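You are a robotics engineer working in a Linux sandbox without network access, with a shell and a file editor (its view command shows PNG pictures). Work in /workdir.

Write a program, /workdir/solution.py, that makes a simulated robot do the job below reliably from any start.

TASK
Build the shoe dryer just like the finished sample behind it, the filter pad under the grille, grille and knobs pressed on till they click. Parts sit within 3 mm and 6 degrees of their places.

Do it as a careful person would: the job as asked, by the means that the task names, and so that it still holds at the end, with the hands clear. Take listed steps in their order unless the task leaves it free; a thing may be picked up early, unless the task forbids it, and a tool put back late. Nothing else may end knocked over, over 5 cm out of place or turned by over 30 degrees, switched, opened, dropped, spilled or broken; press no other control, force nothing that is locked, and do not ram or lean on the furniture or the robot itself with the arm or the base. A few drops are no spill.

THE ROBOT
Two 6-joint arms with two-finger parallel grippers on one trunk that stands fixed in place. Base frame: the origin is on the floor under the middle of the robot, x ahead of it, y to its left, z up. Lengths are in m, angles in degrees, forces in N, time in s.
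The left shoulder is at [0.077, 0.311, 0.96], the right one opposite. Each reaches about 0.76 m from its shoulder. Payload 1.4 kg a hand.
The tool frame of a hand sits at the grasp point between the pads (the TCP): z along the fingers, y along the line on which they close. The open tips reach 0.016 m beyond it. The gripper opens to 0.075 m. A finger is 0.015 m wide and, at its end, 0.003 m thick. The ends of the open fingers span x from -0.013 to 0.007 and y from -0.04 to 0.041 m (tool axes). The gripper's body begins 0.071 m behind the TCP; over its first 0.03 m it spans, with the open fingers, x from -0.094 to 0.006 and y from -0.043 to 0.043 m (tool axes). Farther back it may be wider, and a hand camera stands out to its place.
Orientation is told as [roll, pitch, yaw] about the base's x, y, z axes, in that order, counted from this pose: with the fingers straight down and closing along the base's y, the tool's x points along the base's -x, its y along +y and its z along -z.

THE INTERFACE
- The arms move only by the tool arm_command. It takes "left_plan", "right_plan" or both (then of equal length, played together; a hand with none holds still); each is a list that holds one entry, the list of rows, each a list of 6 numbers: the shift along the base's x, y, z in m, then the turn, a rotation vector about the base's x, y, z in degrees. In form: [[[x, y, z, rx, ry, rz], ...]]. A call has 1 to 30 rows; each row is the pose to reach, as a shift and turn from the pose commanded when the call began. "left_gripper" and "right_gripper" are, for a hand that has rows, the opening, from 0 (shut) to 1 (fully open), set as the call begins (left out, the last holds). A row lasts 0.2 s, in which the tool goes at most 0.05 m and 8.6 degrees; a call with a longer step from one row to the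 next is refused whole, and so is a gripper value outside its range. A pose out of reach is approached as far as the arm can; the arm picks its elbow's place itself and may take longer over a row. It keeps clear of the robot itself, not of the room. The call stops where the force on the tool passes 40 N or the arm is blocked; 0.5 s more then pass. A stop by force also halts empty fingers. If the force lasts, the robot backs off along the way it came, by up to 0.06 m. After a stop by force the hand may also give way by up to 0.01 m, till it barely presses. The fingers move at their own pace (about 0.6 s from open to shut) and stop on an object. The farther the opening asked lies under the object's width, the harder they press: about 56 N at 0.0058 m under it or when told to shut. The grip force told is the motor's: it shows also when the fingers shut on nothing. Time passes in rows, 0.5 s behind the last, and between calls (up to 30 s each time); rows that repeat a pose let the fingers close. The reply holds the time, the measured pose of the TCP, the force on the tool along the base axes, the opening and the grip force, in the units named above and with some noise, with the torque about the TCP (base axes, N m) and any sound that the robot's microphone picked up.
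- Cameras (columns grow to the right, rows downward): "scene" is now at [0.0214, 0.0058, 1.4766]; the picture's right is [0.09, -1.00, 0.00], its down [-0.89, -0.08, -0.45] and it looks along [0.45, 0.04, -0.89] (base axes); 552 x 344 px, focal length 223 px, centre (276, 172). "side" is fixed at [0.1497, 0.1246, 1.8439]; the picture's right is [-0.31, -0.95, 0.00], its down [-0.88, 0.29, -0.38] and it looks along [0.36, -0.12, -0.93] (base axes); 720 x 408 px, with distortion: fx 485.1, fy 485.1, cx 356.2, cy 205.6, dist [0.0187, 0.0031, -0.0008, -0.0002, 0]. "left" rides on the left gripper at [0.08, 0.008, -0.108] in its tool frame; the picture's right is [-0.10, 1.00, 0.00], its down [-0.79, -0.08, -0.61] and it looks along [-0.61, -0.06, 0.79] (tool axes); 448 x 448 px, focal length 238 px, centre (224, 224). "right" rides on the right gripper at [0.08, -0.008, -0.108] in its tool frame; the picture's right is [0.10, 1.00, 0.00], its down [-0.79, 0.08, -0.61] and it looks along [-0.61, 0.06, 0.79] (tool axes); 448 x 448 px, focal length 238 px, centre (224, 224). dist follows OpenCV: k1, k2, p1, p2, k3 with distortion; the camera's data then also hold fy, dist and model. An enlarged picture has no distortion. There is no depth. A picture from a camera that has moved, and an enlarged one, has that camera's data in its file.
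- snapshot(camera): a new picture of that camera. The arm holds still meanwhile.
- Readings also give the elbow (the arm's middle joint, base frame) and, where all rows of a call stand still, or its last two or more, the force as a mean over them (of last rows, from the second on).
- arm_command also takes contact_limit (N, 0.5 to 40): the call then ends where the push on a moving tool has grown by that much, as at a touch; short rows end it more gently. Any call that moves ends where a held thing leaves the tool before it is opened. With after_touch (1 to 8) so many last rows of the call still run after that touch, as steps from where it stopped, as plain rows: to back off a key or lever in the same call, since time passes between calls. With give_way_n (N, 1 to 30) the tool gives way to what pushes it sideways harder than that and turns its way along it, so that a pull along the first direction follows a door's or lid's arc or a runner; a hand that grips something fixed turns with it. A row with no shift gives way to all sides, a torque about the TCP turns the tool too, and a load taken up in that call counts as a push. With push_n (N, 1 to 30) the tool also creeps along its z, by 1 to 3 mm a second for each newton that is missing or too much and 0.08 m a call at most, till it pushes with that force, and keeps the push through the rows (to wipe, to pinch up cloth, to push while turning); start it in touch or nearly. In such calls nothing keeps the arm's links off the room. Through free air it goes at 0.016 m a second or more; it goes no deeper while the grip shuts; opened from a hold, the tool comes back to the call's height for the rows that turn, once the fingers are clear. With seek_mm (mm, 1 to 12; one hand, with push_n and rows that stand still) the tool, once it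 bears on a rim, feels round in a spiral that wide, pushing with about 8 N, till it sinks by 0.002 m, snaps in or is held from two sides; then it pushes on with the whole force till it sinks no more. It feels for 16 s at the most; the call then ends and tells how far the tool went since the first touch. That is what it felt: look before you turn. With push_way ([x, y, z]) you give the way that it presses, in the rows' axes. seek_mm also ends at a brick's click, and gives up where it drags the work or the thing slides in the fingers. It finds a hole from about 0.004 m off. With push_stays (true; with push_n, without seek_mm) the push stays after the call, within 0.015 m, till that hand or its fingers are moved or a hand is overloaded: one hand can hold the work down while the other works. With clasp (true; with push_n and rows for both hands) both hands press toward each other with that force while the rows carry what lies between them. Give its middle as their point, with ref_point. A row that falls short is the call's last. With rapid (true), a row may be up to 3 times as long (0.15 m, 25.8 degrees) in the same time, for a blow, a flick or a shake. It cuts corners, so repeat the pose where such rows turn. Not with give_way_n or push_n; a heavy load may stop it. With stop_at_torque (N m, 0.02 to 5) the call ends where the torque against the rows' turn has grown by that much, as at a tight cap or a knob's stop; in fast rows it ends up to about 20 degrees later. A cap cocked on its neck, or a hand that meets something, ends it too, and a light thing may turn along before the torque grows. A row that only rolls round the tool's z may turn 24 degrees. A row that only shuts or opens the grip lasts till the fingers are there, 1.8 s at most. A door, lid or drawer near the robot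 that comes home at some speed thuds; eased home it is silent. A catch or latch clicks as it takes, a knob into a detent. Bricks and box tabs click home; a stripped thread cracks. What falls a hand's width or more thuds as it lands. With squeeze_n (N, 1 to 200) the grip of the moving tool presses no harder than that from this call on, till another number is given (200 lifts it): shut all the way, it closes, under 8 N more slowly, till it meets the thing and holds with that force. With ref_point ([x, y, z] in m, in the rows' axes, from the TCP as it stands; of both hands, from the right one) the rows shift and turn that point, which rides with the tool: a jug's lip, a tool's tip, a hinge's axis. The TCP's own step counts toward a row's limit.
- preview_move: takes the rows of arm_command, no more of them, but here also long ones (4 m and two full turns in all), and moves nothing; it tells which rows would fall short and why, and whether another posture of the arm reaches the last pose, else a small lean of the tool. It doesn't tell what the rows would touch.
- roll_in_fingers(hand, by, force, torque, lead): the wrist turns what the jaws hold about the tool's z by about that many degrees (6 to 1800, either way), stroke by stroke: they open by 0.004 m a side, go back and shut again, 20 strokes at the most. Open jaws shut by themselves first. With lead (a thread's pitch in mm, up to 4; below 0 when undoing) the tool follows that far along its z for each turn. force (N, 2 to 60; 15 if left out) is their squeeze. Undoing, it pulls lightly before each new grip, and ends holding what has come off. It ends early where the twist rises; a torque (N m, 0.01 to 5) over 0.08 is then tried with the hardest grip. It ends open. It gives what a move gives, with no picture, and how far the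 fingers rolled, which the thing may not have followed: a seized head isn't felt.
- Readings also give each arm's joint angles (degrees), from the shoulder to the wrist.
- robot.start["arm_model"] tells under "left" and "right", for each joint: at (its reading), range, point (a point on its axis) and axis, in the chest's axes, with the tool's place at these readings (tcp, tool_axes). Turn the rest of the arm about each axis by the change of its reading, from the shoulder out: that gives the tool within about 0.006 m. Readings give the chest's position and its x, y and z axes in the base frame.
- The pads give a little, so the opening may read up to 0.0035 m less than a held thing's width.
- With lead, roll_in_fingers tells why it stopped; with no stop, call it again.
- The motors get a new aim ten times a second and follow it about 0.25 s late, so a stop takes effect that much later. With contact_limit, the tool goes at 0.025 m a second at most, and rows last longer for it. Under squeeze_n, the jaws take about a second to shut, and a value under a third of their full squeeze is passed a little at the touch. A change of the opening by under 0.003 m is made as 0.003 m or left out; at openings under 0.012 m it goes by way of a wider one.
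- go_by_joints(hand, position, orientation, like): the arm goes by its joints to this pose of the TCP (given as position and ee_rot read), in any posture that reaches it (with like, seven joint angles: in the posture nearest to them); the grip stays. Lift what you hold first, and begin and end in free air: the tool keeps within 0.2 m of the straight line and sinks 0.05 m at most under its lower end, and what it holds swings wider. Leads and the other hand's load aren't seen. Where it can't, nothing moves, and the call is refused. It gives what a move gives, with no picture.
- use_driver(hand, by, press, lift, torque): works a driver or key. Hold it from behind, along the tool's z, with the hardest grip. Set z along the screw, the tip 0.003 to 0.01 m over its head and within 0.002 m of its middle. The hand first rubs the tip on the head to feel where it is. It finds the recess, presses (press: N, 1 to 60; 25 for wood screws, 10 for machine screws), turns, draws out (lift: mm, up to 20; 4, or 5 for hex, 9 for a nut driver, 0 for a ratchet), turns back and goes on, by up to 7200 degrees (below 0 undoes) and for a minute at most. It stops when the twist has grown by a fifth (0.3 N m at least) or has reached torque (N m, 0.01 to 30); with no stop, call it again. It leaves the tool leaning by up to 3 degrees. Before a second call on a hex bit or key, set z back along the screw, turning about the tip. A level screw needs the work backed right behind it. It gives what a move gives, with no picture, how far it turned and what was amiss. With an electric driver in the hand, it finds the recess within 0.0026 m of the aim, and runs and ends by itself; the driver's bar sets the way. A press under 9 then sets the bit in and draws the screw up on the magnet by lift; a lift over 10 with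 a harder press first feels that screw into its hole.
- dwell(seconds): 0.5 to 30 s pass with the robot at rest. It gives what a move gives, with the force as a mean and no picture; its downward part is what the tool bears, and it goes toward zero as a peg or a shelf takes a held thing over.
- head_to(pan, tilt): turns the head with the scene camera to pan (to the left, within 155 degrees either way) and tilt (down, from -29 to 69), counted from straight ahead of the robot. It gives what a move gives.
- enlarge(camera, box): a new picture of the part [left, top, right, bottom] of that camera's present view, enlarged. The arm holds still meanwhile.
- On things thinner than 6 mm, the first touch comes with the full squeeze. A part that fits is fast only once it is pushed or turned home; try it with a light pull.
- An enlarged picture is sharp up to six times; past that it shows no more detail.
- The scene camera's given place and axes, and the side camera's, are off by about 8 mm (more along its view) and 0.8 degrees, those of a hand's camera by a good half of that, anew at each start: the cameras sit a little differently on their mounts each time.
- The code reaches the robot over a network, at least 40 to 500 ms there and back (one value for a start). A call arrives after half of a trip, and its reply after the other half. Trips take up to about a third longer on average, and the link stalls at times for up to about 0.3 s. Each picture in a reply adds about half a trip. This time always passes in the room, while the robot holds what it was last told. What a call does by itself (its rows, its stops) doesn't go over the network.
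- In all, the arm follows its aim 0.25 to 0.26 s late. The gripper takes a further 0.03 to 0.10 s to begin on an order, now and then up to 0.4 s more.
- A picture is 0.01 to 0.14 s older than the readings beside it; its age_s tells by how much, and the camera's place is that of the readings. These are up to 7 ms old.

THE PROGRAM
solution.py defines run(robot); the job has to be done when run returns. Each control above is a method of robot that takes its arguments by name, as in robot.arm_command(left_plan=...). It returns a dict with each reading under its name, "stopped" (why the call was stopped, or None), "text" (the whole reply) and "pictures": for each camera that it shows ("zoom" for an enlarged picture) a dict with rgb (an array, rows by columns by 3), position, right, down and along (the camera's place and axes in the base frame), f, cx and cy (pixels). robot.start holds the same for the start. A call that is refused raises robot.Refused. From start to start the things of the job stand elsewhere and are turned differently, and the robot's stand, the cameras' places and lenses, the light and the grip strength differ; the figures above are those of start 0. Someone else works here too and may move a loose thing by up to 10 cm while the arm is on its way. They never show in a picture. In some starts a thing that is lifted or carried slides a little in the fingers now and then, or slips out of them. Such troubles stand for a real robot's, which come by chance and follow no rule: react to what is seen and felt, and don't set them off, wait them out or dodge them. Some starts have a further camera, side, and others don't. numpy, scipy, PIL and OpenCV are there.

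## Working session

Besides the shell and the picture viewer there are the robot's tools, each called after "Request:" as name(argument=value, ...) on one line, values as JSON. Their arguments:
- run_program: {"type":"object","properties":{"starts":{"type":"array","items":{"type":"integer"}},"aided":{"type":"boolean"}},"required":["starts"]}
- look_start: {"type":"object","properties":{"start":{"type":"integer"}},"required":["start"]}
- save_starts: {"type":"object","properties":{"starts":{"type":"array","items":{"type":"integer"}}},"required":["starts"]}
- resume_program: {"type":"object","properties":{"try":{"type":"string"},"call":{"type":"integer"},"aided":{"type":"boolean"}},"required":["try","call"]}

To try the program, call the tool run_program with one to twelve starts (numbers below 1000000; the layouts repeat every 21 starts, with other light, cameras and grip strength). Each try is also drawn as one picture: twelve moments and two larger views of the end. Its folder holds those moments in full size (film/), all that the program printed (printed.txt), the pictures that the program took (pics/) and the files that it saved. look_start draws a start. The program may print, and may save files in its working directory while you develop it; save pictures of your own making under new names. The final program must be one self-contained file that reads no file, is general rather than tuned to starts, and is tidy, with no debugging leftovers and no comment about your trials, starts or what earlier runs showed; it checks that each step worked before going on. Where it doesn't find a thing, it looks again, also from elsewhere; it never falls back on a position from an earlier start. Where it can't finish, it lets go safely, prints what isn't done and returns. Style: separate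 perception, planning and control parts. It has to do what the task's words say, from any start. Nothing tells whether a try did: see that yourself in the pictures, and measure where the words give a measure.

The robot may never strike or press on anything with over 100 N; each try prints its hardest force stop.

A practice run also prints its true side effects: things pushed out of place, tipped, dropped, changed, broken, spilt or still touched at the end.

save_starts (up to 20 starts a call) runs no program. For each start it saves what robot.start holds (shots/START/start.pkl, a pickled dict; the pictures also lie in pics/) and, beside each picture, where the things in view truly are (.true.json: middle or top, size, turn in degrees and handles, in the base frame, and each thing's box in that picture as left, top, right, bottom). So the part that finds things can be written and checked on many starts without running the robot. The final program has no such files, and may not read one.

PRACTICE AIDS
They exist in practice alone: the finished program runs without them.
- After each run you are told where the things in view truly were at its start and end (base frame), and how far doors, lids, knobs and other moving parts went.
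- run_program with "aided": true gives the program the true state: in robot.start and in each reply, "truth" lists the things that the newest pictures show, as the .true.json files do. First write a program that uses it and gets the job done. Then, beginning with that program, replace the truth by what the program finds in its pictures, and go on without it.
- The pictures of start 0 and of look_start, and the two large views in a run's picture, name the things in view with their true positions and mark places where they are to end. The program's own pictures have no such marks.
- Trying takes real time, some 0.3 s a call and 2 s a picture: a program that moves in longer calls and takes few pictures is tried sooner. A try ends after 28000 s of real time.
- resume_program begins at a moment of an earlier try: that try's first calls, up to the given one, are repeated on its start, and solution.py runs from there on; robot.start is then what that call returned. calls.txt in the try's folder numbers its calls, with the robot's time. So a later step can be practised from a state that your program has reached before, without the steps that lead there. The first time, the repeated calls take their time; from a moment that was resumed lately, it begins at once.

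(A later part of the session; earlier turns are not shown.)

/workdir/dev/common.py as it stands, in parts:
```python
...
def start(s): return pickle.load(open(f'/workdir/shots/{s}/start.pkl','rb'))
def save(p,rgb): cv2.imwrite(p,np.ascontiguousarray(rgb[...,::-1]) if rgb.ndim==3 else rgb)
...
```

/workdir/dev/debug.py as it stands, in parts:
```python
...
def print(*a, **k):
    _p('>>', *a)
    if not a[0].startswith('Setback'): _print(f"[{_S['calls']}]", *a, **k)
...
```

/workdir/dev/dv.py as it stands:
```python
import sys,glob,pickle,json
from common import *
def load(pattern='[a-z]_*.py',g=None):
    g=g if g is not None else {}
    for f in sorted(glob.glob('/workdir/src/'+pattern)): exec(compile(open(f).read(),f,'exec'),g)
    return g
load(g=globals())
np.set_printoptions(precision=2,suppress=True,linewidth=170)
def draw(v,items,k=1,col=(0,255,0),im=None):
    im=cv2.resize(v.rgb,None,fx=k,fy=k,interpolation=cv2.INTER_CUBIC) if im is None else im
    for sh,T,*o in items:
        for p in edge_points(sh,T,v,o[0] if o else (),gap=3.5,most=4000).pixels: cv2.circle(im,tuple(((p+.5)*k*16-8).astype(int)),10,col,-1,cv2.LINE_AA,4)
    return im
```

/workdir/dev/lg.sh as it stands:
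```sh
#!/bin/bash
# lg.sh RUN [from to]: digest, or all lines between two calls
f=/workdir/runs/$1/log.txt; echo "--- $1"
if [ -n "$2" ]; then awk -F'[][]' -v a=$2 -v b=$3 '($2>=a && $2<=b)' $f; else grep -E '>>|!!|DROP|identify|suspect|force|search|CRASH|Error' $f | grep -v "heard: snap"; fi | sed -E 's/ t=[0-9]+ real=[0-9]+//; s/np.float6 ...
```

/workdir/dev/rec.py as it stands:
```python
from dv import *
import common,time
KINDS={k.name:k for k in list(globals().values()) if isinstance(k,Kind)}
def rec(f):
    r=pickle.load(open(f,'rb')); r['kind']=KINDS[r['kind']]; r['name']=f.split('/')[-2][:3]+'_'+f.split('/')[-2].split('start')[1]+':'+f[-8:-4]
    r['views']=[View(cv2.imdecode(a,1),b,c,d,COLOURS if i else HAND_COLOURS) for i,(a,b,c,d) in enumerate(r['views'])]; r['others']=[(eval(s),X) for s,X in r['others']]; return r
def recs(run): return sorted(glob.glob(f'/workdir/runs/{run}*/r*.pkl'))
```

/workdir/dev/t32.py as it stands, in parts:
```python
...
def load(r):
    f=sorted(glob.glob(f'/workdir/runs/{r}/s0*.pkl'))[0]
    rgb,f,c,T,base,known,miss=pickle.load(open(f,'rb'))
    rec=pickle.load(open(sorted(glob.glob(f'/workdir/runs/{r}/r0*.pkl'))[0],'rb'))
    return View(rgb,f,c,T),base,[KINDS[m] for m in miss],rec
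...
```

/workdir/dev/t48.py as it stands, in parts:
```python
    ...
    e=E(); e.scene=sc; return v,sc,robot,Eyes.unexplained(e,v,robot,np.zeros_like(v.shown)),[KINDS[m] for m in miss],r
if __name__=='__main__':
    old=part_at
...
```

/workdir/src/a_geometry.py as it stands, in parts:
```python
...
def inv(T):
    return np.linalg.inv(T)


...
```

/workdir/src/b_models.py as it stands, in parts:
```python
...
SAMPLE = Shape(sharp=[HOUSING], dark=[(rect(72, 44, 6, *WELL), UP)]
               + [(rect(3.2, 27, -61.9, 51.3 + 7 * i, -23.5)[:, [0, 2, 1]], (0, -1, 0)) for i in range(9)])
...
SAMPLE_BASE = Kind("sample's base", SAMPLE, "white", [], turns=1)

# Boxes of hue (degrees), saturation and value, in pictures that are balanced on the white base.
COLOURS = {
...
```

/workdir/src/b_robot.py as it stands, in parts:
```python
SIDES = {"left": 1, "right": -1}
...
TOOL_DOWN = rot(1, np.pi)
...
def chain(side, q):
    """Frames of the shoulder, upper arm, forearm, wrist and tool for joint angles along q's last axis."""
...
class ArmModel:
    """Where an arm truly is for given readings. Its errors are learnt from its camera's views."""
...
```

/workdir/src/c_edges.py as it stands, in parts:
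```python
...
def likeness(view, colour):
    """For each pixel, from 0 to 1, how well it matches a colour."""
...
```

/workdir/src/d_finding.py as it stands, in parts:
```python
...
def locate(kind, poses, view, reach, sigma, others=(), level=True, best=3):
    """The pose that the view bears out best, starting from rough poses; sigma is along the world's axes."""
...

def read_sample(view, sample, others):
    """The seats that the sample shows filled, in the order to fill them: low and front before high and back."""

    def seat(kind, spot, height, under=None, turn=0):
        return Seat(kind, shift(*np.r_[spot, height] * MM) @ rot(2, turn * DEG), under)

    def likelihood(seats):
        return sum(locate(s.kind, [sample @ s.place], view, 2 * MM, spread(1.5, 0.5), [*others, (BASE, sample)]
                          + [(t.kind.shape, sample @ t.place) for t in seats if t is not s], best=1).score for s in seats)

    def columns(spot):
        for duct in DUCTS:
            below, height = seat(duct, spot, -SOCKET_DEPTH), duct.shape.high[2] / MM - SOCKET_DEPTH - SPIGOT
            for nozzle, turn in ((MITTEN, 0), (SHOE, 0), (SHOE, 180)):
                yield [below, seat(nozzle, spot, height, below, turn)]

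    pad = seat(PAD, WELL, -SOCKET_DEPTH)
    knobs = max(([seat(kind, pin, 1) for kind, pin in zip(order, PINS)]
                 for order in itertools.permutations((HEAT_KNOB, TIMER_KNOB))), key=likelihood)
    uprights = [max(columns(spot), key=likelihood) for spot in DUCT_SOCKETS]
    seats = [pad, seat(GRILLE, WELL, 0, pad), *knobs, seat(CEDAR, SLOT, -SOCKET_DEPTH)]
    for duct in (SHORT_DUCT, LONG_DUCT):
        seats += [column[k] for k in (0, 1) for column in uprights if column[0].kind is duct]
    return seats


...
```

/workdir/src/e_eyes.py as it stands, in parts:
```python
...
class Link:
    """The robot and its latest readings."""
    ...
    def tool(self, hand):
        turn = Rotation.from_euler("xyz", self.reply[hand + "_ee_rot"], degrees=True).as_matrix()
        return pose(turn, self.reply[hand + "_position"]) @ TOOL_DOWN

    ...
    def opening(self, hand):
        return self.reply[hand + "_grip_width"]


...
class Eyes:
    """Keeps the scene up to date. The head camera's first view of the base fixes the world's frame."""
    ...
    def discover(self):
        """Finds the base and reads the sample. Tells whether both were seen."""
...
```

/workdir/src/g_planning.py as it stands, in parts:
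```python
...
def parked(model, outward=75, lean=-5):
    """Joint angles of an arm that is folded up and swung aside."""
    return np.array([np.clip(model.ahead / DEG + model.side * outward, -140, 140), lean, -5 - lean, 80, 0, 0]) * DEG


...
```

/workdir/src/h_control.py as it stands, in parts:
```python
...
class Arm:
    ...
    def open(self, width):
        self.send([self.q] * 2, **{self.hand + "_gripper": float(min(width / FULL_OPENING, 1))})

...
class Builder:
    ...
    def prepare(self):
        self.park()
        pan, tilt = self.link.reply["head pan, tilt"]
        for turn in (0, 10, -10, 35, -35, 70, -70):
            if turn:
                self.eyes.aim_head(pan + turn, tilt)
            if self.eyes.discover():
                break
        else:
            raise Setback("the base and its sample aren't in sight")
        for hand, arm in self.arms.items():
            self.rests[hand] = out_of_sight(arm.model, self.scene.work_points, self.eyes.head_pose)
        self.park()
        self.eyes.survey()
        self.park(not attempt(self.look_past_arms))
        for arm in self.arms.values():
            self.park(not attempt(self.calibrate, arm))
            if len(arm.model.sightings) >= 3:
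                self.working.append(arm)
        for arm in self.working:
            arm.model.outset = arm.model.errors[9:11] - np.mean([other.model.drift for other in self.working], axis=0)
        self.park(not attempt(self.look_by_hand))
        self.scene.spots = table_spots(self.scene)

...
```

Request:
run_program(starts=[45,60,61,43,46,47,49,50,51,53,54,56], aided=true)

```text
start 45: the program ran to its end; ended at 1072 s after 555 calls; force stops 0; side effects: none; picture: runs/031_start45/film.png
truly, at the start (base frame, m): long duct middle [0.352, 0.632, 0.807], turned -75.0 degrees; long duct middle [0.431, 0.295, 0.807], turned 52.0 degrees; short duct middle [0.307, 0.584, 0.787], turned -113.0 degrees; short duct middle [0.579, 0.231, 0.787], turned -157.0 degrees; shoe nozzle middle [0.603, 0.516, 0.763], turned -144.0 degrees; shoe nozzle middle [0.189, 0.635, 0.763], turned -51.0 degrees; mitten nozzle middle [0.527, 0.506, 0.769], turned 113.0 degrees; mitten nozzle middle [0.655, 0.237, 0.769], turned -39.0 degrees; filter pad middle [0.484, 0.238, 0.749], turned 161.0 degrees; cedar block middle [0.75, 0.187, 0.762], turned -84.0 degrees; filter grille middle [0.33, 0.353, 0.746], turned -175.0 degrees; heat knob middle [0.128, 0.666, 0.749], turned -23.0 degrees; timer knob middle [0.555, 0.044, 0.749], turned 83.0 degrees; dryer base middle [0.417, 0.46, 0.771], turned -45.0 degrees
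truly, at the end (base frame, m): long duct middle [0.417, 0.503, 0.837], turned -45.0 degrees; long duct middle [0.373, 0.547, 0.837], turned 135.0 degrees; short duct middle [0.504, 0.415, 0.817], turned 135.0 degrees; short duct middle [0.461, 0.459, 0.817], turned 134.0 degrees; shoe nozzle middle [0.41, 0.495, 0.913], turned -45.0 degrees; shoe nozzle middle [0.365, 0.539, 0.913], turned -45.0 degrees; mitten nozzle middle [0.504, 0.416, 0.879], turned 135.0 degrees; mitten nozzle middle [0.461, 0.459, 0.879], turned -46.0 degrees; filter pad middle [0.345, 0.487, 0.779], turned -45.0 degrees; cedar block middle [0.395, 0.437, 0.792], turned -44.0 degrees; filter grille middle [0.345, 0.486, 0.796], turned 135.0 degrees; heat knob middle [0.429, 0.403, 0.8], turned -66.0 degrees; timer knob middle [0.464, 0.368, 0.8], turned 55.0 degrees
[555] end t=1071 real=805 cpu=70 300MB
[555] The shoe dryer is built.

start 60: the program ran to its end; ended at 1160 s after 708 calls; force stops 0; side effects: none; picture: runs/031_start60/film.png
truly, at the start (base frame, m): long duct middle [0.632, 0.155, 0.807], turned 64.0 degrees; long duct middle [0.601, -0.333, 0.807], turned 10.0 degrees; short duct middle [0.484, 0.102, 0.787], turned 101.0 degrees; short duct middle [0.676, -0.176, 0.787], turned 137.0 degrees; shoe nozzle middle [0.33, -0.204, 0.763], turned -125.0 degrees; shoe nozzle middle [0.558, 0.173, 0.763], turned 95.0 degrees; mitten nozzle middle [0.676, 0.217, 0.769], turned 15.0 degrees; mitten nozzle middle [0.398, -0.143, 0.769], turned 80.0 degrees; filter pad middle [0.354, -0.295, 0.749], turned -132.0 degrees; cedar block middle [0.505, -0.563, 0.762], turned 139.0 degrees; filter grille middle [0.354, 0.019, 0.746], turned 139.0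 degrees; heat knob middle [0.434, 0.086, 0.749], turned 178.0 degrees; timer knob middle [0.431, -0.389, 0.749], turned 68.0 degrees; dryer base middle [0.52, -0.12, 0.771], turned -90.0 degrees; folded football shirt middle [0.475, 0.757, 0.791], turned -90.0 degrees; folded football shirt middle [0.47, 0.758, 0.771], turned -89.0 degrees
truly, at the end (base frame, m): long duct middle [0.55, -0.027, 0.837], turned -90.0 degrees; long duct middle [0.55, -0.089, 0.837], turned 90.0 degrees; short duct middle [0.55, -0.151, 0.817], turned 90.0 degrees; short duct middle [0.55, -0.213, 0.817], turned 90.0 degrees; shoe nozzle middle [0.54, -0.026, 0.913], turned -90.0 degrees; shoe nozzle middle [0.54, -0.089, 0.913], turned -90.0 degrees; mitten nozzle middle [0.551, -0.213, 0.879], turned -90.0 degrees; mitten nozzle middle [0.55, -0.152, 0.879], turned 90.0 degrees; filter pad middle [0.489, -0.05, 0.779], turned -90.0 degrees; cedar block middle [0.488, -0.12, 0.792], turned -90.0 degrees; filter grille middle [0.488, -0.05, 0.796], turned 90.0 degrees; heat knob middle [0.488, -0.168, 0.8], turned 89.0 degrees; timer knob middle [0.488, -0.218, 0.8], turned -21.0 degrees
[708] end t=1158 real=898 cpu=96 601MB
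[708] The shoe dryer is built.

start 61: the program ran to its end; ended at 1086 s after 653 calls; force stops 0; side effects: none; picture: runs/031_start61/film.png
truly, at the start (base frame, m): long duct middle [0.602, 0.316, 0.807], turned -62.0 degrees; long duct middle [0.394, -0.269, 0.807], turned 79.0 degrees; short duct middle [0.383, 0.442, 0.787], turned 164.0 degrees; short duct middle [0.556, -0.325, 0.787], turned -70.0 degrees; shoe nozzle middle [0.349, -0.193, 0.763], turned 156.0 degrees; shoe nozzle middle [0.337, 0.201, 0.763], turned -60.0 degrees; mitten nozzle middle [0.514, 0.395, 0.769], turned -14.0 degrees; mitten nozzle middle [0.507, -0.2, 0.769], turned 19.0 degrees; filter pad middle [0.441, -0.18, 0.749], turned 107.0 degrees; cedar block middle [0.634, -0.249, 0.762], turned -173.0 degrees; filter grille middle [0.351, 0.108, 0.746], turned -92.0 degrees; heat knob middle [0.399, 0.263, 0.749], turned 116.0 degrees; timer knob middle [0.506, -0.416, 0.749], turned -53.0 degrees; dryer base middle [0.52, 0.03, 0.771], turned -90.0 degrees
truly, at the end (base frame, m): long duct middle [0.55, 0.123, 0.837], turned -90.0 degrees; long duct middle [0.55, 0.061, 0.837], turned 90.0 degrees; short duct middle [0.55, -0.001, 0.817], turned 90.0 degrees; short duct middle [0.55, -0.063, 0.817], turned -90.0 degrees; shoe nozzle middle [0.539, 0.061, 0.913], turned -90.0 degrees; shoe nozzle middle [0.54, 0.123, 0.913], turned -90.0 degrees; mitten nozzle middle [0.55, -0.002, 0.879], turned -90.0 degrees; mitten nozzle middle [0.551, -0.062, 0.879], turned 90.0 degrees; filter pad middle [0.488, 0.1, 0.779], turned 90.0 degrees; cedar block middle [0.488, 0.03, 0.792], turned -91.0 degrees; filter grille middle [0.488, 0.1, 0.796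], turned -90.0 degrees; heat knob middle [0.488, -0.018, 0.8], turned -167.0 degrees; timer knob middle [0.488, -0.068, 0.8], turned -24.0 degrees
[653] end t=1085 real=822 cpu=67 433MB
[653] The shoe dryer is built.

start 43: the program ran to its end; ended at 1015 s after 668 calls; force stops 0; side effects: none; picture: runs/031_start43/film.png
truly, at the start (base frame, m): long duct middle [0.731, -0.032, 0.807], turned 176.0 degrees; long duct middle [0.5, -0.426, 0.807], turned 123.0 degrees; short duct middle [0.516, 0.075, 0.787], turned 144.0 degrees; short duct middle [0.575, -0.4, 0.787], turned -18.0 degrees; shoe nozzle middle [0.4, -0.144, 0.763], turned 53.0 degrees; shoe nozzle middle [0.628, 0.01, 0.763], turned 89.0 degrees; mitten nozzle middle [0.532, 0.223, 0.769], turned 91.0 degrees; mitten nozzle middle [0.512, -0.517, 0.769], turned 162.0 degrees; filter pad middle [0.499, -0.353, 0.749], turned -103.0 degrees; cedar block middle [0.441, -0.204, 0.762], turned -100.0 degrees; filter grille middle [0.424, -0.032, 0.746], turned -158.0 degrees; heat knob middle [0.47, 0.166, 0.749], turned -86.0 degrees; timer knob middle [0.428, -0.33, 0.749], turned 34.0 degrees; dryer base middle [0.57, -0.17, 0.771], turned -90.0 degrees; folded football shirt middle [0.525, 0.707, 0.791], turned -90.0 degrees; folded football shirt middle [0.52, 0.708, 0.771], turned -89.0 degrees
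truly, at the end (base frame, m): long duct middle [0.6, -0.139, 0.837], turned 90.0 degrees; long duct middle [0.6, -0.077, 0.837], turned 90.0 degrees; short duct middle [0.6, -0.201, 0.817], turned 90.0 degrees; short duct middle [0.6, -0.263, 0.817], turned -90.0 degrees; shoe nozzle middle [0.59, -0.076, 0.913], turned -90.0 degrees; shoe nozzle middle [0.59, -0.139, 0.913], turned -90.0 degrees; mitten nozzle middle [0.601, -0.264, 0.879], turned 90.0 degrees; mitten nozzle middle [0.601, -0.201, 0.879], turned -90.0 degrees; filter pad middle [0.538, -0.1, 0.779], turned 89.0 degrees; cedar block middle [0.538, -0.17, 0.792], turned -90.0 degrees; filter grille middle [0.538, -0.1, 0.796], turned -90.0 degrees; heat knob middle [0.538, -0.218, 0.8], turned 153.0 degrees; timer knob middle [0.538, -0.268, 0.8], turned -57.0 degrees
[668] end t=1015 real=798 cpu=85 446MB
[668] The shoe dryer is built.

start 46: the program ran to its end; ended at 1085 s after 641 calls; force stops 0; side effects: none; picture: runs/031_start46/film.png
truly, at the start (base frame, m): long duct middle [0.476, 0.162, 0.807], turned 35.0 degrees; long duct middle [0.353, -0.19, 0.807], turned -18.0 degrees; short duct middle [0.549, 0.289, 0.787], turned -102.0 degrees; short duct middle [0.635, -0.023, 0.787], turned -17.0 degrees; shoe nozzle middle [0.477, -0.33, 0.763], turned 10.0 degrees; shoe nozzle middle [0.344, 0.372, 0.763], turned -169.0 degrees; mitten nozzle middle [0.677, 0.094, 0.769], turned 171.0 degrees; mitten nozzle middle [0.489, -0.396, 0.769], turned -73.0 degrees; filter pad middle [0.395, -0.062, 0.749], turned -34.0 degrees; cedar block middle [0.624, -0.312, 0.762], turned -148.0 degrees; filter grille middle [0.363, 0.094, 0.746], turned -10.0 degrees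; heat knob middle [0.425, 0.327, 0.749], turned -124.0 degrees; timer knob middle [0.389, -0.418, 0.749], turned -35.0 degrees
truly, at the end (base frame, m): long duct middle [0.55, 0.073, 0.837], turned 90.0 degrees; long duct middle [0.55, 0.011, 0.837], turned 90.0 degrees; short duct middle [0.55, -0.051, 0.817], turned -90.0 degrees; short duct middle [0.55, -0.113, 0.817], turned -90.0 degrees; shoe nozzle middle [0.539, 0.011, 0.913], turned -91.0 degrees; shoe nozzle middle [0.54, 0.073, 0.913], turned -90.0 degrees; mitten nozzle middle [0.551, -0.113, 0.879], turned 90.0 degrees; mitten nozzle middle [0.551, -0.051, 0.879], turned -90.0 degrees; filter pad middle [0.488, 0.05, 0.779], turned 90.0 degrees; cedar block middle [0.488, -0.02, 0.792], turned -90.0 degrees; filter grille middle [0.488, 0.05, 0.796], turned -90.0 degrees; heat knob middle [0.488, -0.068, 0.8], turned -170.0 degrees; timer knob middle [0.488, -0.118, 0.8], turned 9.0 degrees
[641] end t=1082 real=824 cpu=76 599MB
[641] The shoe dryer is built.

start 47: the program ran to its end; ended at 1193 s after 691 calls; force stops 0; side effects: none; picture: runs/031_start47/film.png
truly, at the start (base frame, m): long duct middle [0.705, 0.023, 0.807], turned -23.0 degrees; long duct middle [0.589, -0.271, 0.807], turned 8.0 degrees; short duct middle [0.581, 0.153, 0.787], turned -2.0 degrees; short duct middle [0.361, -0.432, 0.787], turned -110.0 degrees; shoe nozzle middle [0.419, -0.137, 0.763], turned 161.0 degrees; shoe nozzle middle [0.57, 0.336, 0.763], turned -40.0 degrees; mitten nozzle middle [0.623, 0.228, 0.769], turned 160.0 degrees; mitten nozzle middle [0.431, -0.469, 0.769], turned -160.0 degrees; filter pad middle [0.483, -0.297, 0.749], turned 39.0 degrees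; cedar block middle [0.372, -0.325, 0.762], turned -143.0 degrees; filter grille middle [0.409, -0.016, 0.746], turned 6.0 degrees; heat knob middle [0.482, 0.232, 0.749], turned -113.0 degrees; timer knob middle [0.484, -0.366, 0.749], turned 54.0 degrees; dryer base middle [0.57, -0.07, 0.771], turned -90.0 degrees
truly, at the end (base frame, m): long duct middle [0.6, 0.023, 0.837], turned -90.0 degrees; long duct middle [0.6, -0.039, 0.837], turned -90.0 degrees; short duct middle [0.6, -0.163, 0.817], turned -90.0 degrees; short duct middle [0.6, -0.101, 0.817], turned -90.0 degrees; shoe nozzle middle [0.59, 0.023, 0.913], turned -90.0 degrees; shoe nozzle middle [0.59, -0.039, 0.913], turned -90.0 degrees; mitten nozzle middle [0.601, -0.163, 0.879], turned 90.0 degrees; mitten nozzle middle [0.601, -0.1, 0.879], turned -90.0 degrees; filter pad middle [0.538, 0.0, 0.779], turned 90.0 degrees; cedar block middle [0.538, -0.07, 0.792], turned -90.0 degrees; filter grille middle [0.538, 0.0, 0.796], turned -90.0 degrees; heat knob middle [0.538, -0.118, 0.8], turned -66.0 degrees; timer knob middle [0.538, -0.168, 0.8], turned -159.0 degrees
[691] end t=1192 real=889 cpu=75 301MB
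[691] The shoe dryer is built.

start 49: the program ran to its end; ended at 75 s after 49 calls; force stops 0; side effects: none; picture: runs/031_start49/film.png
truly, at the start (base frame, m): long duct middle [0.678, 0.13, 0.807], turned 3.0 degrees; long duct middle [0.476, -0.239, 0.807], turned -57.0 degrees; short duct middle [0.5, -0.039, 0.787], turned -170.0 degrees; short duct middle [0.476, -0.587, 0.787], turned 136.0 degrees; shoe nozzle middle [0.646, -0.448, 0.763], turned -75.0 degrees; shoe nozzle middle [0.533, 0.125, 0.763], turned 63.0 degrees; mitten nozzle middle [0.409, -0.186, 0.769], turned -127.0 degrees; mitten nozzle middle [0.557, -0.465, 0.769], turned 88.0 degrees; filter pad middle [0.57, -0.395, 0.749], turned -121.0 degrees; cedar block middle [0.484, -0.31, 0.762], turned -50.0 degrees; filter grille middle [0.459, -0.118, 0.746], turned -1.0 degrees; heat knob middle [0.57, 0.061, 0.749], turned -97.0 degrees; timer knob middle [0.477, -0.518, 0.749], turned 89.0 degrees; dryer base middle [0.62, -0.12, 0.771], turned -90.0 degrees
truly, at the end (base frame, m): long duct middle [0.678, 0.13, 0.807], turned 3.0 degrees; long duct middle [0.476, -0.239, 0.807], turned -57.0 degrees; short duct middle [0.5, -0.039, 0.787], turned -170.0 degrees; short duct middle [0.476, -0.587, 0.787], turned 136.0 degrees; shoe nozzle middle [0.646, -0.448, 0.763], turned -75.0 degrees; shoe nozzle middle [0.533, 0.125, 0.763], turned 63.0 degrees; mitten nozzle middle [0.409, -0.186, 0.769], turned -127.0 degrees; mitten nozzle middle [0.557, -0.465, 0.769], turned 88.0 degrees; filter pad middle [0.57, -0.395, 0.749], turned -121.0 degrees; cedar block middle [0.484, -0.31, 0.762], turned -50.0 degrees; filter grille middle [0.459, -0.118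, 0.746], turned -1.0 degrees; heat knob middle [0.57, 0.061, 0.749], turned -97.0 degrees; timer knob middle [0.477, -0.518, 0.749], turned 89.0 degrees
[49] end t=73 real=92 cpu=29 182MB
[49] Not done: nothing is assembled.

start 50: the program ran to its end; ended at 819 s after 548 calls; force stops 0; side effects: none; picture: runs/031_start50/film.png
truly, at the start (base frame, m): long duct middle [0.691, 0.027, 0.807], turned 70.0 degrees; long duct middle [0.563, -0.488, 0.807], turned 125.0 degrees; short duct middle [0.357, -0.282, 0.787], turned -119.0 degrees; short duct middle [0.602, -0.307, 0.787], turned -95.0 degrees; shoe nozzle middle [0.263, -0.284, 0.763], turned -107.0 degrees; shoe nozzle middle [0.491, 0.091, 0.763], turned -38.0 degrees; mitten nozzle middle [0.476, -0.021, 0.769], turned -32.0 degrees; mitten nozzle middle [0.352, -0.452, 0.769], turned 171.0 degrees; filter pad middle [0.325, -0.379, 0.749], turned -138.0 degrees; cedar block middle [0.492, -0.487, 0.762], turned -61.0 degrees; filter grille middle [0.346, -0.116, 0.746], turned 13.0 degrees; heat knob middle [0.35, -0.031, 0.749], turned 45.0 degrees; timer knob middle [0.294, -0.508, 0.749], turned -102.0 degrees; dryer base middle [0.47, -0.27, 0.771], turned -90.0 degrees
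truly, at the end (base frame, m): long duct middle [0.5, -0.239, 0.837], turned 90.0 degrees; long duct middle [0.5, -0.177, 0.837], turned 90.0 degrees; short duct middle [0.5, -0.301, 0.817], turned 90.0 degrees; short duct middle [0.5, -0.363, 0.817], turned -91.0 degrees; shoe nozzle middle [0.49, -0.239, 0.913], turned -90.0 degrees; shoe nozzle middle [0.49, -0.177, 0.913], turned -90.0 degrees; mitten nozzle middle [0.5, -0.363, 0.879], turned -91.0 degrees; mitten nozzle middle [0.501, -0.301, 0.879], turned -90.0 degrees; filter pad middle [0.438, -0.2, 0.779], turned -90.0 degrees; cedar block middle [0.438, -0.27, 0.792], turned 90.0 degrees; filter grille middle [0.438, -0.2, 0.796], turned 90.0 degrees; heat knob middle [0.438, -0.318, 0.8], turned -44.0 degrees; timer knob middle [0.438, -0.368, 0.8], turned -117.0 degrees; folded football shirt middle [0.425, 0.607, 0.791], turned -90.0 degrees; folded football shirt middle [0.42, 0.608, 0.771], turned -89.0 degrees; folded football shirt middle [0.419, 0.603, 0.75], turned -91.0 degrees
[548] end t=817 real=660 cpu=64 389MB
[548] The shoe dryer is built.

start 51: the program ran to its end; ended at 1092 s after 660 calls; force stops 0; side effects: none; picture: runs/031_start51/film.png
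truly, at the start (base frame, m): long duct middle [0.517, 0.505, 0.807], turned -90.0 degrees; long duct middle [0.633, 0.008, 0.807], turned 172.0 degrees; short duct middle [0.503, 0.346, 0.787], turned 96.0 degrees; short duct middle [0.336, -0.191, 0.787], turned 139.0 degrees; shoe nozzle middle [0.73, -0.105, 0.763], turned 175.0 degrees; shoe nozzle middle [0.361, 0.254, 0.763], turned -152.0 degrees; mitten nozzle middle [0.63, 0.075, 0.769], turned -67.0 degrees; mitten nozzle middle [0.373, -0.255, 0.769], turned 8.0 degrees; filter pad middle [0.375, -0.067, 0.749], turned 11.0 degrees; cedar block middle [0.503, -0.171, 0.762], turned -36.0 degrees; filter grille middle [0.344, 0.142, 0.746], turned -110.0 degrees; heat knob middle [0.378, 0.457, 0.749], turned 149.0 degrees; timer knob middle [0.314, -0.284, 0.749], turned 164.0 degrees; dryer base middle [0.52, 0.08, 0.771], turned -90.0 degrees
truly, at the end (base frame, m): long duct middle [0.55, 0.173, 0.837], turned -90.0 degrees; long duct middle [0.55, 0.111, 0.837], turned 90.0 degrees; short duct middle [0.55, 0.049, 0.817], turned 90.0 degrees; short duct middle [0.55, -0.013, 0.817], turned 90.0 degrees; shoe nozzle middle [0.54, 0.111, 0.913], turned -90.0 degrees; shoe nozzle middle [0.54, 0.173, 0.913], turned -90.0 degrees; mitten nozzle middle [0.551, -0.013, 0.879], turned -90.0 degrees; mitten nozzle middle [0.549, 0.049, 0.879], turned 90.0 degrees; filter pad middle [0.488, 0.15, 0.779], turned -89.0 degrees; cedar block middle [0.488, 0.08, 0.792], turned -90.0 degrees; filter grille middle [0.488, 0.15, 0.796], turned 90.0 degrees; heat knob middle [0.488, 0.032, 0.8], turned 133.0 degrees; timer knob middle [0.488, -0.018, 0.8], turned 178.0 degrees
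[660] end t=1090 real=848 cpu=86 357MB
[660] The shoe dryer is built.

start 53: the program ran to its end; ended at 1045 s after 710 calls; force stops 0; side effects: none; picture: runs/031_start53/film.png
truly, at the start (base frame, m): long duct middle [0.399, 0.288, 0.807], turned 51.0 degrees; long duct middle [0.594, -0.309, 0.807], turned 119.0 degrees; short duct middle [0.663, 0.107, 0.787], turned 97.0 degrees; short duct middle [0.432, -0.426, 0.787], turned 115.0 degrees; shoe nozzle middle [0.47, -0.249, 0.763], turned 164.0 degrees; shoe nozzle middle [0.631, 0.387, 0.763], turned -30.0 degrees; mitten nozzle middle [0.468, 0.33, 0.769], turned -19.0 degrees; mitten nozzle middle [0.697, -0.299, 0.769], turned -15.0 degrees; filter pad middle [0.429, -0.128, 0.749], turned -83.0 degrees; cedar block middle [0.717, -0.08, 0.762], turned 86.0 degrees; filter grille middle [0.4, 0.086, 0.746], turned -94.0 degrees; heat knob middle [0.491, 0.147, 0.749], turned -52.0 degrees; timer knob middle [0.414, -0.303, 0.749], turned -92.0 degrees; dryer base middle [0.57, -0.02, 0.771], turned -90.0 degrees
truly, at the end (base frame, m): long duct middle [0.6, 0.073, 0.837], turned 90.0 degrees; long duct middle [0.6, 0.011, 0.837], turned 90.0 degrees; short duct middle [0.6, -0.113, 0.817], turned 90.0 degrees; short duct middle [0.6, -0.051, 0.817], turned 90.0 degrees; shoe nozzle middle [0.59, 0.01, 0.913], turned -90.0 degrees; shoe nozzle middle [0.59, 0.072, 0.913], turned -90.0 degrees; mitten nozzle middle [0.601, -0.051, 0.879], turned -90.0 degrees; mitten nozzle middle [0.601, -0.112, 0.879], turned -90.0 degrees; filter pad middle [0.538, 0.05, 0.779], turned -89.0 degrees; cedar block middle [0.538, -0.02, 0.792], turned 89.0 degrees; filter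 grille middle [0.538, 0.05, 0.796], turned 91.0 degrees; heat knob middle [0.538, -0.068, 0.8], turned -96.0 degrees; timer knob middle [0.538, -0.118, 0.8], turned 54.0 degrees
[710] end t=1044 real=810 cpu=78 510MB
[710] The shoe dryer is built.

start 54: the program ran to its end; ended at 1064 s after 692 calls; force stops 0; side effects: none; picture: runs/031_start54/film.png
truly, at the start (base frame, m): long duct middle [0.468, 0.264, 0.807], turned 179.0 degrees; long duct middle [0.692, -0.334, 0.807], turned -168.0 degrees; short duct middle [0.589, 0.246, 0.787], turned -45.0 degrees; short duct middle [0.553, -0.336, 0.787], turned -11.0 degrees; shoe nozzle middle [0.419, -0.167, 0.763], turned -55.0 degrees; shoe nozzle middle [0.499, -0.021, 0.763], turned -49.0 degrees; mitten nozzle middle [0.736, 0.128, 0.769], turned -46.0 degrees; mitten nozzle middle [0.514, -0.542, 0.769], turned 108.0 degrees; filter pad middle [0.501, -0.119, 0.749], turned -67.0 degrees; cedar block middle [0.492, -0.31, 0.762], turned 98.0 degrees; filter grille middle [0.604, 0.092, 0.746], turned 97.0 degrees; heat knob middle [0.456, 0.157, 0.749], turned -67.0 degrees; timer knob middle [0.448, -0.422, 0.749], turned -70.0 degrees; dryer base middle [0.62, -0.12, 0.771], turned -90.0 degrees
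truly, at the end (base frame, m): long duct middle [0.65, -0.027, 0.837], turned 90.0 degrees; long duct middle [0.65, -0.089, 0.837], turned -90.0 degrees; short duct middle [0.65, -0.213, 0.817], turned -90.0 degrees; short duct middle [0.65, -0.151, 0.817], turned 90.0 degrees; shoe nozzle middle [0.64, -0.026, 0.913], turned -90.0 degrees; shoe nozzle middle [0.64, -0.089, 0.913], turned -90.0 degrees; mitten nozzle middle [0.651, -0.213, 0.879], turned -90.0 degrees; mitten nozzle middle [0.65, -0.151, 0.879], turned 90.0 degrees; filter pad middle [0.588, -0.05, 0.779], turned -90.0 degrees; cedar block middle [0.588, -0.12, 0.792], turned 90.0 degrees; filter grille middle [0.588, -0.05, 0.796], turned 90.0 degrees; heat knob middle [0.588, -0.168, 0.8], turned -157.0 degrees; timer knob middle [0.588, -0.218, 0.8], turned 63.0 degrees
[692] end t=1063 real=806 cpu=69 323MB
[692] The shoe dryer is built.

start 56: the program ran to its end; ended at 1592 s after 844 calls; force stops 0; side effects: none; picture: runs/031_start56/film.png
truly, at the start (base frame, m): long duct middle [0.534, 0.258, 0.807], turned 27.0 degrees; long duct middle [0.492, -0.115, 0.807], turned -114.0 degrees; short duct middle [0.756, 0.151, 0.787], turned -85.0 degrees; short duct middle [0.47, -0.047, 0.787], turned 48.0 degrees; shoe nozzle middle [0.783, -0.239, 0.763], turned -56.0 degrees; shoe nozzle middle [0.563, 0.149, 0.763], turned -175.0 degrees; mitten nozzle middle [0.578, 0.38, 0.769], turned 163.0 degrees; mitten nozzle middle [0.693, -0.255, 0.769], turned -91.0 degrees; filter pad middle [0.47, -0.193, 0.749], turned 143.0 degrees; cedar block middle [0.544, -0.346, 0.762], turned 106.0 degrees; filter grille middle [0.461, 0.044, 0.746], turned -21.0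 degrees; heat knob middle [0.519, 0.329, 0.749], turned 29.0 degrees; timer knob middle [0.533, -0.419, 0.749], turned -145.0 degrees
truly, at the end (base frame, m): long duct middle [0.65, 0.073, 0.837], turned 89.0 degrees; long duct middle [0.65, 0.011, 0.837], turned -90.0 degrees; short duct middle [0.65, -0.113, 0.817], turned -89.0 degrees; short duct middle [0.65, -0.051, 0.817], turned 90.0 degrees; shoe nozzle middle [0.64, 0.011, 0.913], turned -90.0 degrees; shoe nozzle middle [0.64, 0.073, 0.913], turned -91.0 degrees; mitten nozzle middle [0.651, -0.05, 0.879], turned 90.0 degrees; mitten nozzle middle [0.65, -0.113, 0.879], turned -89.0 degrees; filter pad middle [0.588, 0.05, 0.779], turned 90.0 degrees; cedar block middle [0.588, -0.02, 0.792], turned 90.0 degrees; filter grille middle [0.588, 0.05, 0.796], turned 90.0 degrees; heat knob middle [0.588, -0.068, 0.8], turned 29.0 degrees; timer knob middle [0.588, -0.118, 0.8], turned -25.0 degrees
[844] end t=1588 real=1149 cpu=100 423MB
[844] The shoe dryer is built.
```

```bash
cd /workdir; cat runs/031_start49/log.txt | cut -c1-200; for s in 45 60 61 43 46 47 50 51 53 54 56; do W=130 dev/lg.sh 031_start$s | grep -v "search: missing 13 found 13\|end cpu\|is built\|forces"; done; cat runs/031_start49/calls.txt | awk '{print $4}' | tr '\n' ' '; ls runs/031_start49/pics | head -20
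```

```text
[7] discover failed
[14] discover failed
[21] discover failed
[28] discover failed
[35] discover failed
[42] discover failed
[49] discover failed
[49] >> end t=73 real=92 cpu=29 182MB
[49] forces [1.5 1.5 1.5 1.5]
[49] >> Setback: the base and its sample aren't in sight.
[49] >> Not done: nothing is assembled.
--- 031_start45
[33] identify short duct 0.83 at [301.5 583.3 798.2] tilt 1 e[1.5 -0.9 2.6] t0 2s
[71] >> Setback: the filter grille isn't where it was.
[76] search: missing 1 found [('filter grille', [274.0, 404.0, 749.0], (1.0))] still []
[79] identify filter grille 0.89 at [273.1 404.5 755.1] tilt 1 e[-1.4 0.4 0.6] t0 2s
--- 031_start60
--- 031_start61
[50] >> Setback: the filter pad isn't where it was.
[58] search: missing 1 found [('filter pad', [468.0, -261.0, 745.0], (1.0))] still []
[61] identify filter pad 0.87 at [463.1 -260.9 753.9] tilt 1 e[-4.5 -0.3 0.2] t0 2s
--- 031_start43
[48] identify mitten nozzle 0.89 at [499.1 -518.7 767.3] tilt 1 e[0.9 -0.4 -1.3] t0 3s
--- 031_start46
--- 031_start47
[644] >> Setback: the shoe nozzle has shifted too far in the fingers.
--- 031_start50
--- 031_start51
[61] >> Setback: the filter pad has shifted too far in the fingers.
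[79] >> Setback: the filter pad isn't where it was.
[88] search: missing 1 found [('filter pad', [382.0, 317.0, 744.0], (1.0))] still []
[91] identify filter pad 0.85 at [378.4 317.1 755.3] tilt 1 e[-2.8 0.6 2.2] t0 2s
[546] >> Setback: the shoe nozzle isn't where it was.
[559] identify shoe nozzle 0.85 at [358.2 255.1 767.8] tilt 1 e[-3.6 -0.5 0.7] t0 5s
--- 031_start53
--- 031_start54
[50] identify mitten nozzle 0.90 at [534.9 -539.4 769.4] tilt 1 e[1.5 -2.7 0.3] t0 3s
--- 031_start56
[361] >> Setback: the short duct isn't in the fingers as planned.
[363] !! [] stopped in row 11 (left hand): the arm was blocked; the commanded pose is now the measured one
[363] >> Setback: the left arm was stopped (stopped in row 11 (left hand): the arm was blocked; the commanded pose is now the meas
[371] search: missing 1 found [('shoe nozzle', [507.0, 143.0, 745.0], (1.0))] still []
[374] identify short duct 0.94 at [744.1 163.1 791.] tilt 1 e[-2.5 -0.7 -1.] t0 2s
[378] identify shoe nozzle 0.92 at [504.9 155.9 768.4] tilt 0 e[0.2 1.8 0.4] t0 4s
[677] >> Setback: the left arm doesn't follow its command.
arm_command arm_command snapshot head_to snapshot enlarge enlarge head_to snapshot snapshot head_to snapshot enlarge enlarge head_to snapshot snapshot head_to snapshot enlarge enlarge head_to snapshot snapshot head_to snapshot enlarge enlarge head_to snapshot snapshot head_to snapshot enlarge enlarge head_to snapshot snapshot head_to snapshot enlarge enlarge head_to snapshot snapshot head_to snapshot enlarge enlarge 000_left.json
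000_left.png
000_right.json
000_right.png
000_scene.json
000_scene.png
000_side.json
000_side.png
004_scene.json
004_scene.png
006_scene.json
006_scene.png
007_zoom.json
007_zoom.png
008_zoom.json
008_zoom.png
011_scene.json
011_scene.png
012_scene.json
012_scene.png
```

```bash
cd /workdir; python3 - <<'E'
import cv2,numpy as np
I=[cv2.imread(f'runs/031_start49/pics/{n}.png') for n in ('004_scene','006_scene','007_zoom','008_zoom')]
print([i.shape for i in I]); cv2.imwrite('v/a.png',np.vstack([np.hstack(I[:2]),np.hstack(I[2:])]))
E
cat dev/common.py | head -40
```

```text
[(344, 552, 3), (344, 552, 3), (344, 552, 3), (344, 552, 3)]
import json,glob,pickle,numpy as np,cv2
def truth(s):
    seen={}
    for f in glob.glob(f'/workdir/shots/{s}/pics/*.true.json'):
        for t in json.load(open(f))['things']:
            seen[(t['name'],tuple(t.get('centre',t.get('top',[]))))]=t
    return list(seen.values())
def start(s): return pickle.load(open(f'/workdir/shots/{s}/start.pkl','rb'))
def save(p,rgb): cv2.imwrite(p,np.ascontiguousarray(rgb[...,::-1]) if rgb.ndim==3 else rgb)
def montage(ims,cols,size=None):
    if size: ims=[cv2.resize(i,size,interpolation=cv2.INTER_AREA if i.shape[1]>size[0] else cv2.INTER_CUBIC) for i in ims]
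    h=max(i.shape[0] for i in ims);w=max(i.shape[1] for i in ims)
    rows=(len(ims)+cols-1)//cols
    M=np.zeros((rows*h,cols*w,3),np.uint8)
    for k,i in enumerate(ims): M[k//cols*h:k//cols*h+i.shape[0],k%cols*w:k%cols*w+i.shape[1]]=i
    return M
def runlog(n):
    d=glob.glob(f'/workdir/runs/{n:03d}_*')[0]
    return pickle.load(open(glob.glob(d+'/**/log.pkl',recursive=True)[0],'rb'))
def rlog(n,s): return pickle.load(open(f'/workdir/runs/{n:03d}_start{s}/log.pkl','rb'))
def pics(run):
    "call number -> picture path"
    d=glob.glob(f'/workdir/runs/{run}*')[0]
    calls=[int(l.split()[0]) for l in open(d+'/calls.txt') if l.split()[-1] in('snapshot','enlarge')]
    fs=sorted((f for f in glob.glob(d+'/pics/*.png') if not f.split('/')[-1].startswith('000_')),key=lambda f:int(f.split('/')[-1].split('_')[0]))
    return dict(zip(calls,fs))
def load(f): return cv2.imread(f)[...,::-1].copy()
def label(im,t): im=np.ascontiguousarray(im); cv2.putText(im,str(t),(4,16),0,.55,(255,255,0),2); return im
```

View /workdir/v/a.png

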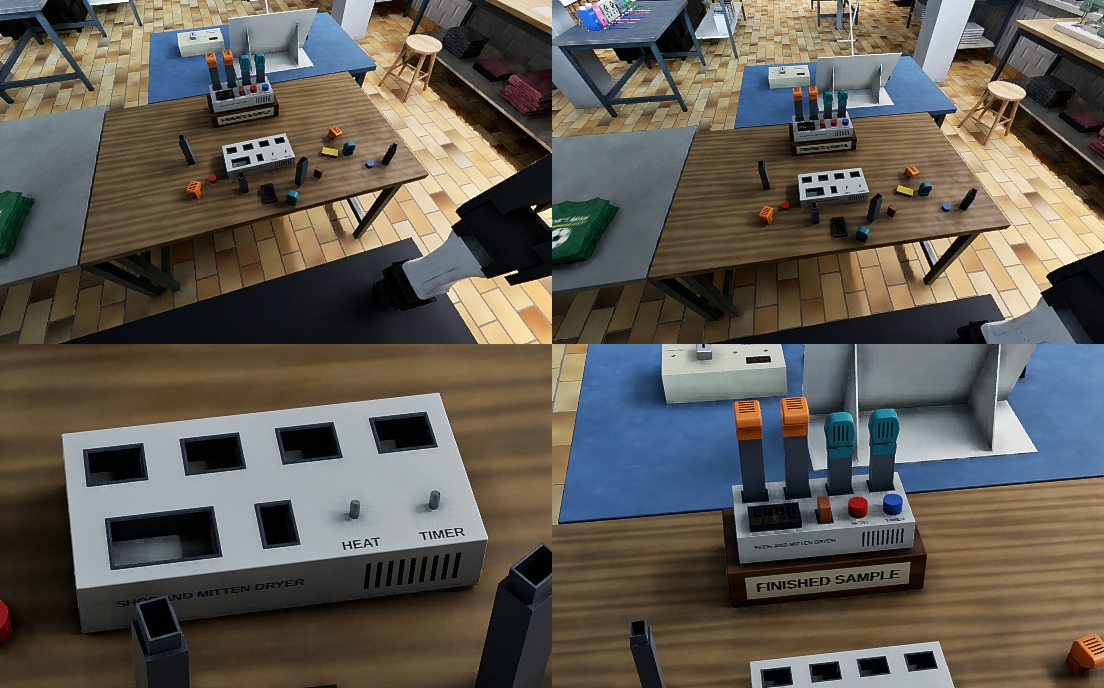

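```bash
cd /workdir/dev; cat ../runs/031_start49/pics/008_zoom.json | head -c 600; echo; cat > t51.py <<'E'
from rec import *
import sys,os
np.set_printoptions(precision=2,suppress=True,linewidth=200)
def pic(f):
    d=json.load(open(f[:-4]+'.json')); d['rgb']=cv2.imread(f)[...,::-1].copy(); return d
class Fake:
    def __init__(s,run):
        d=f'/workdir/runs/{run}/pics/'; s.fs=[f for f in sorted(glob.glob(d+'*.png'))[:30] if '000_' not in f and ('scene' in f or 'zoom' in f)]
        s.start={'pictures':{n:pic(d+f'000_{n}.png') for n in('scene','left','right')},'head pan, tilt':[0,60]}
        for h in SIDES:
            T=chain(SIDES[h],parked(ArmModel(SIDES[h],np.eye(4),0)))[-1]; s.start[h+'_position']=T[:3,3]; s.start[h+'_ee_rot']=Rotation.from_matrix((T@inv(TOOL_DOWN))[:3,:3]).as_euler('xyz',degrees=True); s.start[h+'_grip_width']=.075
    def snapshot(s,camera): return {'pictures':{'scene':pic(s.fs.pop(0))}}
    def enlarge(s,camera,box): return {'pictures':{'zoom':pic(s.fs.pop(0))}}
    def head_to(s,**k): s.fs.pop(0) if False else 0; return {}
if __name__=='__main__':
  G=locate.__globals__; old=locate; L=[]
  def loc(kind,poses,view,*a,**k):
    f=old(kind,poses,view,*a,**k)
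    if kind is SAMPLE_BASE: L.append((f,view))
    return f
  G['locate']=loc
  for run in sys.argv[1:]:
    L.clear(); F=Fake(run); 
    idx=[int(os.path.basename(f)[:3]) for f in F.fs]
    e=Eyes(Link(F)); G['read_sample']=lambda *a:[]
    try: ok=e.discover()
    except Exception as x: ok=repr(x)
    if not L: print(run,ok); continue
    f,v=max(L,key=lambda x:x[0].score); print(run,ok,len(L),'best %.2f q %.2f'%(f.score,f.fit.quality),f.T[:3,3],e.head.gains,[round(x[0].score,2) for x in L][:12] if len(sys.argv)==2 else '',flush=True)
    save('/workdir/v/a.png',np.hstack([draw(v,[(SAMPLE,f.T)]),np.dstack([likeness(v,'white')*255]*3).astype(np.uint8)]))
E
python3 t51.py 031_start49
```

```text
{"position": [0.0388, -0.0134, 1.4972], "right": [-0.1557, -0.9878, 0.0], "down": [-0.7335, 0.1156, -0.6698], "along": [0.6616, -0.1043, -0.7426], "f": 732.6, "cx": 288.0, "cy": 310.0, "age_s": 0.095}
031_start49 False 45 best 0.47 q 0.75 [ 0.9  -0.12  0.86] [1.04 0.99 0.97] [0.33, 0.32, 0.29, 0.32, 0.32, 0.35, 0.26, 0.31, 0.33, 0.32, 0.32, 0.22]
```

View /workdir/v/a.png

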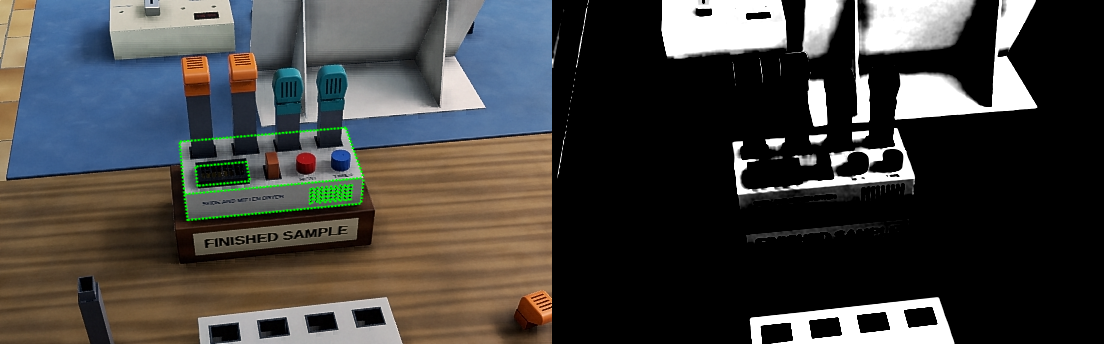

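```bash
cd /workdir/dev; cat > t52.py <<'E'
from t51 import *
G=locate.__globals__; old=locate; L=[]; B=[]
def loc(kind,poses,view,*a,**k):
    f=old(kind,poses,view,*a,**k)
    (L if kind is SAMPLE_BASE else B).append(f)
    return f
G['locate']=loc; G['read_sample']=lambda *a:[]
for run in sys.argv[1:]:
    L.clear(); B.clear(); e=Eyes(Link(Fake(run)))
    try: ok=e.discover()
    except Exception as x: ok=repr(x)[:30]
    q=lambda f:f.fit.quality if f.fit else 0
    if not L: print(run,ok); continue
    rel=lambda f:(inv(B[-1].T)@f.T)[:3,3]
    good=[f for f in L if abs(rel(f)-[0,.29,.07]).max()<.012]; bad=[f for f in L if abs(rel(f)-[0,.29,.07]).max()>.03]
    print(run,ok,'base rough %.2f/%.2f n%d close %.2f/%.2f'%(max(f.score for f in B[:-1]),max(q(f) for f in B[:-1]),len(B),B[-1].score,q(B[-1])),'| sample n',len(L),'%.2f/%.2f'%(max([f.score for f in good],default=0),max(map(q,good),default=0)),'wrong %.2f/%.2f'%(max([f.score for f in bad],default=0),max(map(q,bad),default=0)),flush=True)
E
cd ../runs; L=$(ls -d 031_* 030_* 027_* | tr '\n' ' '); cd ../dev; (OMP_NUM_THREADS=1 python3 t52.py $(echo $L | cut -d' ' -f1-16) > /tmp/a.txt 2>&1 & OMP_NUM_THREADS=1 python3 t52.py $(echo $L | cut -d' ' -f17-) > /tmp/b.txt 2>&1; wait); cat /tmp/a.txt /tmp/b.txt
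```

```text
027_start22 True base rough 0.87/0.96 n2 close 0.76/0.85 | sample n 5 0.72/0.84 wrong 0.62/0.63
027_start26 True base rough 0.77/0.87 n5 close 0.77/0.90 | sample n 5 0.74/0.88 wrong 0.48/0.45
027_start28 True base rough 0.89/0.93 n2 close 0.82/0.91 | sample n 10 0.73/0.86 wrong 0.54/0.54
027_start32 True base rough 0.92/0.98 n2 close 0.91/1.00 | sample n 5 0.76/0.86 wrong 0.45/0.43
027_start33 True base rough 0.93/0.98 n2 close 0.84/0.94 | sample n 10 0.74/0.86 wrong 0.40/0.40
027_start35 True base rough 0.74/0.86 n8 close 0.74/0.87 | sample n 5 0.71/0.83 wrong 0.00/0.00
027_start4 True base rough 0.80/0.90 n3 close 0.78/0.90 | sample n 5 0.75/0.87 wrong 0.53/0.48
027_start8 True base rough 0.85/0.81 n2 close 0.87/0.94 | sample n 5 0.74/0.82 wrong 0.64/0.66
027_start9 True base rough 0.92/0.94 n2 close 0.89/0.98 | sample n 5 0.76/0.84 wrong 0.65/0.66
030_start32 True base rough 0.92/0.98 n2 close 0.91/1.00 | sample n 5 0.76/0.86 wrong 0.43/0.36
030_start35 True base rough 0.74/0.86 n8 close 0.73/0.87 | sample n 5 0.71/0.84 wrong 0.00/0.00
030_start42 True base rough 0.93/1.00 n2 close 0.83/0.92 | sample n 5 0.77/0.86 wrong 0.39/0.28
030_start44 True base rough 0.75/0.88 n2 close 0.74/0.90 | sample n 60 0.64/0.86 wrong 0.41/0.43
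030_start45 True base rough 0.74/0.86 n2 close 0.74/0.87 | sample n 10 0.68/0.83 wrong 0.43/0.39
030_start48 True base rough 0.75/0.89 n8 close 0.73/0.90 | sample n 5 0.75/0.88 wrong 0.52/0.46
030_start52 True base rough 0.75/0.80 n2 close 0.79/0.90 | sample n 5 0.75/0.87 wrong 0.52/0.46
030_start55 True base rough 0.83/0.94 n2 close 0.76/0.86 | sample n 5 0.73/0.84 wrong 0.00/0.00
030_start57 True base rough 0.74/0.89 n2 close 0.71/0.89 | sample n 10 0.71/0.86 wrong 0.43/0.30
030_start58 True base rough 0.85/0.95 n7 close 0.84/0.93 | sample n 5 0.75/0.87 wrong 0.00/0.00
030_start59 True base rough 0.78/0.89 n2 close 0.79/0.91 | sample n 5 0.70/0.86 wrong 0.45/0.41
030_start9 True base rough 0.92/0.94 n2 close 0.89/0.98 | sample n 5 0.76/0.84 wrong 0.64/0.65
031_start43 True base rough 0.79/0.87 n3 close 0.76/0.86 | sample n 5 0.75/0.84 wrong 0.00/0.00
031_start45 True base rough 0.74/0.86 n2 close 0.75/0.87 | sample n 10 0.71/0.83 wrong 0.44/0.33
031_start46 True base rough 0.80/0.91 n2 close 0.78/0.90 | sample n 5 0.75/0.87 wrong 0.38/0.29
031_start47 True base rough 0.76/0.87 n9 close 0.75/0.89 | sample n 60 0.67/0.84 wrong 0.58/0.70
031_start49 False base rough 0.74/0.87 n2 close 0.72/0.89 | sample n 45 0.47/0.75 wrong 0.36/0.55
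031_start50 True base rough 0.74/0.76 n2 close 0.76/0.84 | sample n 5 0.74/0.86 wrong 0.58/0.57
031_start51 True base rough 0.77/0.87 n2 close 0.76/0.89 | sample n 5 0.71/0.86 wrong 0.00/0.00
031_start53 True base rough 0.73/0.88 n5 close 0.70/0.89 | sample n 5 0.72/0.87 wrong 0.61/0.66
031_start54 True base rough 0.75/0.91 n2 close 0.73/0.89 | sample n 5 0.69/0.85 wrong 0.60/0.65
031_start56 True base rough 0.72/0.88 n2 close 0.71/0.87 | sample n 50 0.59/0.79 wrong 0.47/0.58
031_start60 True base rough 0.88/0.99 n3 close 0.81/0.91 | sample n 10 0.75/0.87 wrong 0.40/0.31
031_start61 True base rough 0.93/0.96 n2 close 0.84/0.93 | sample n 5 0.74/0.83 wrong 0.43/0.37
```

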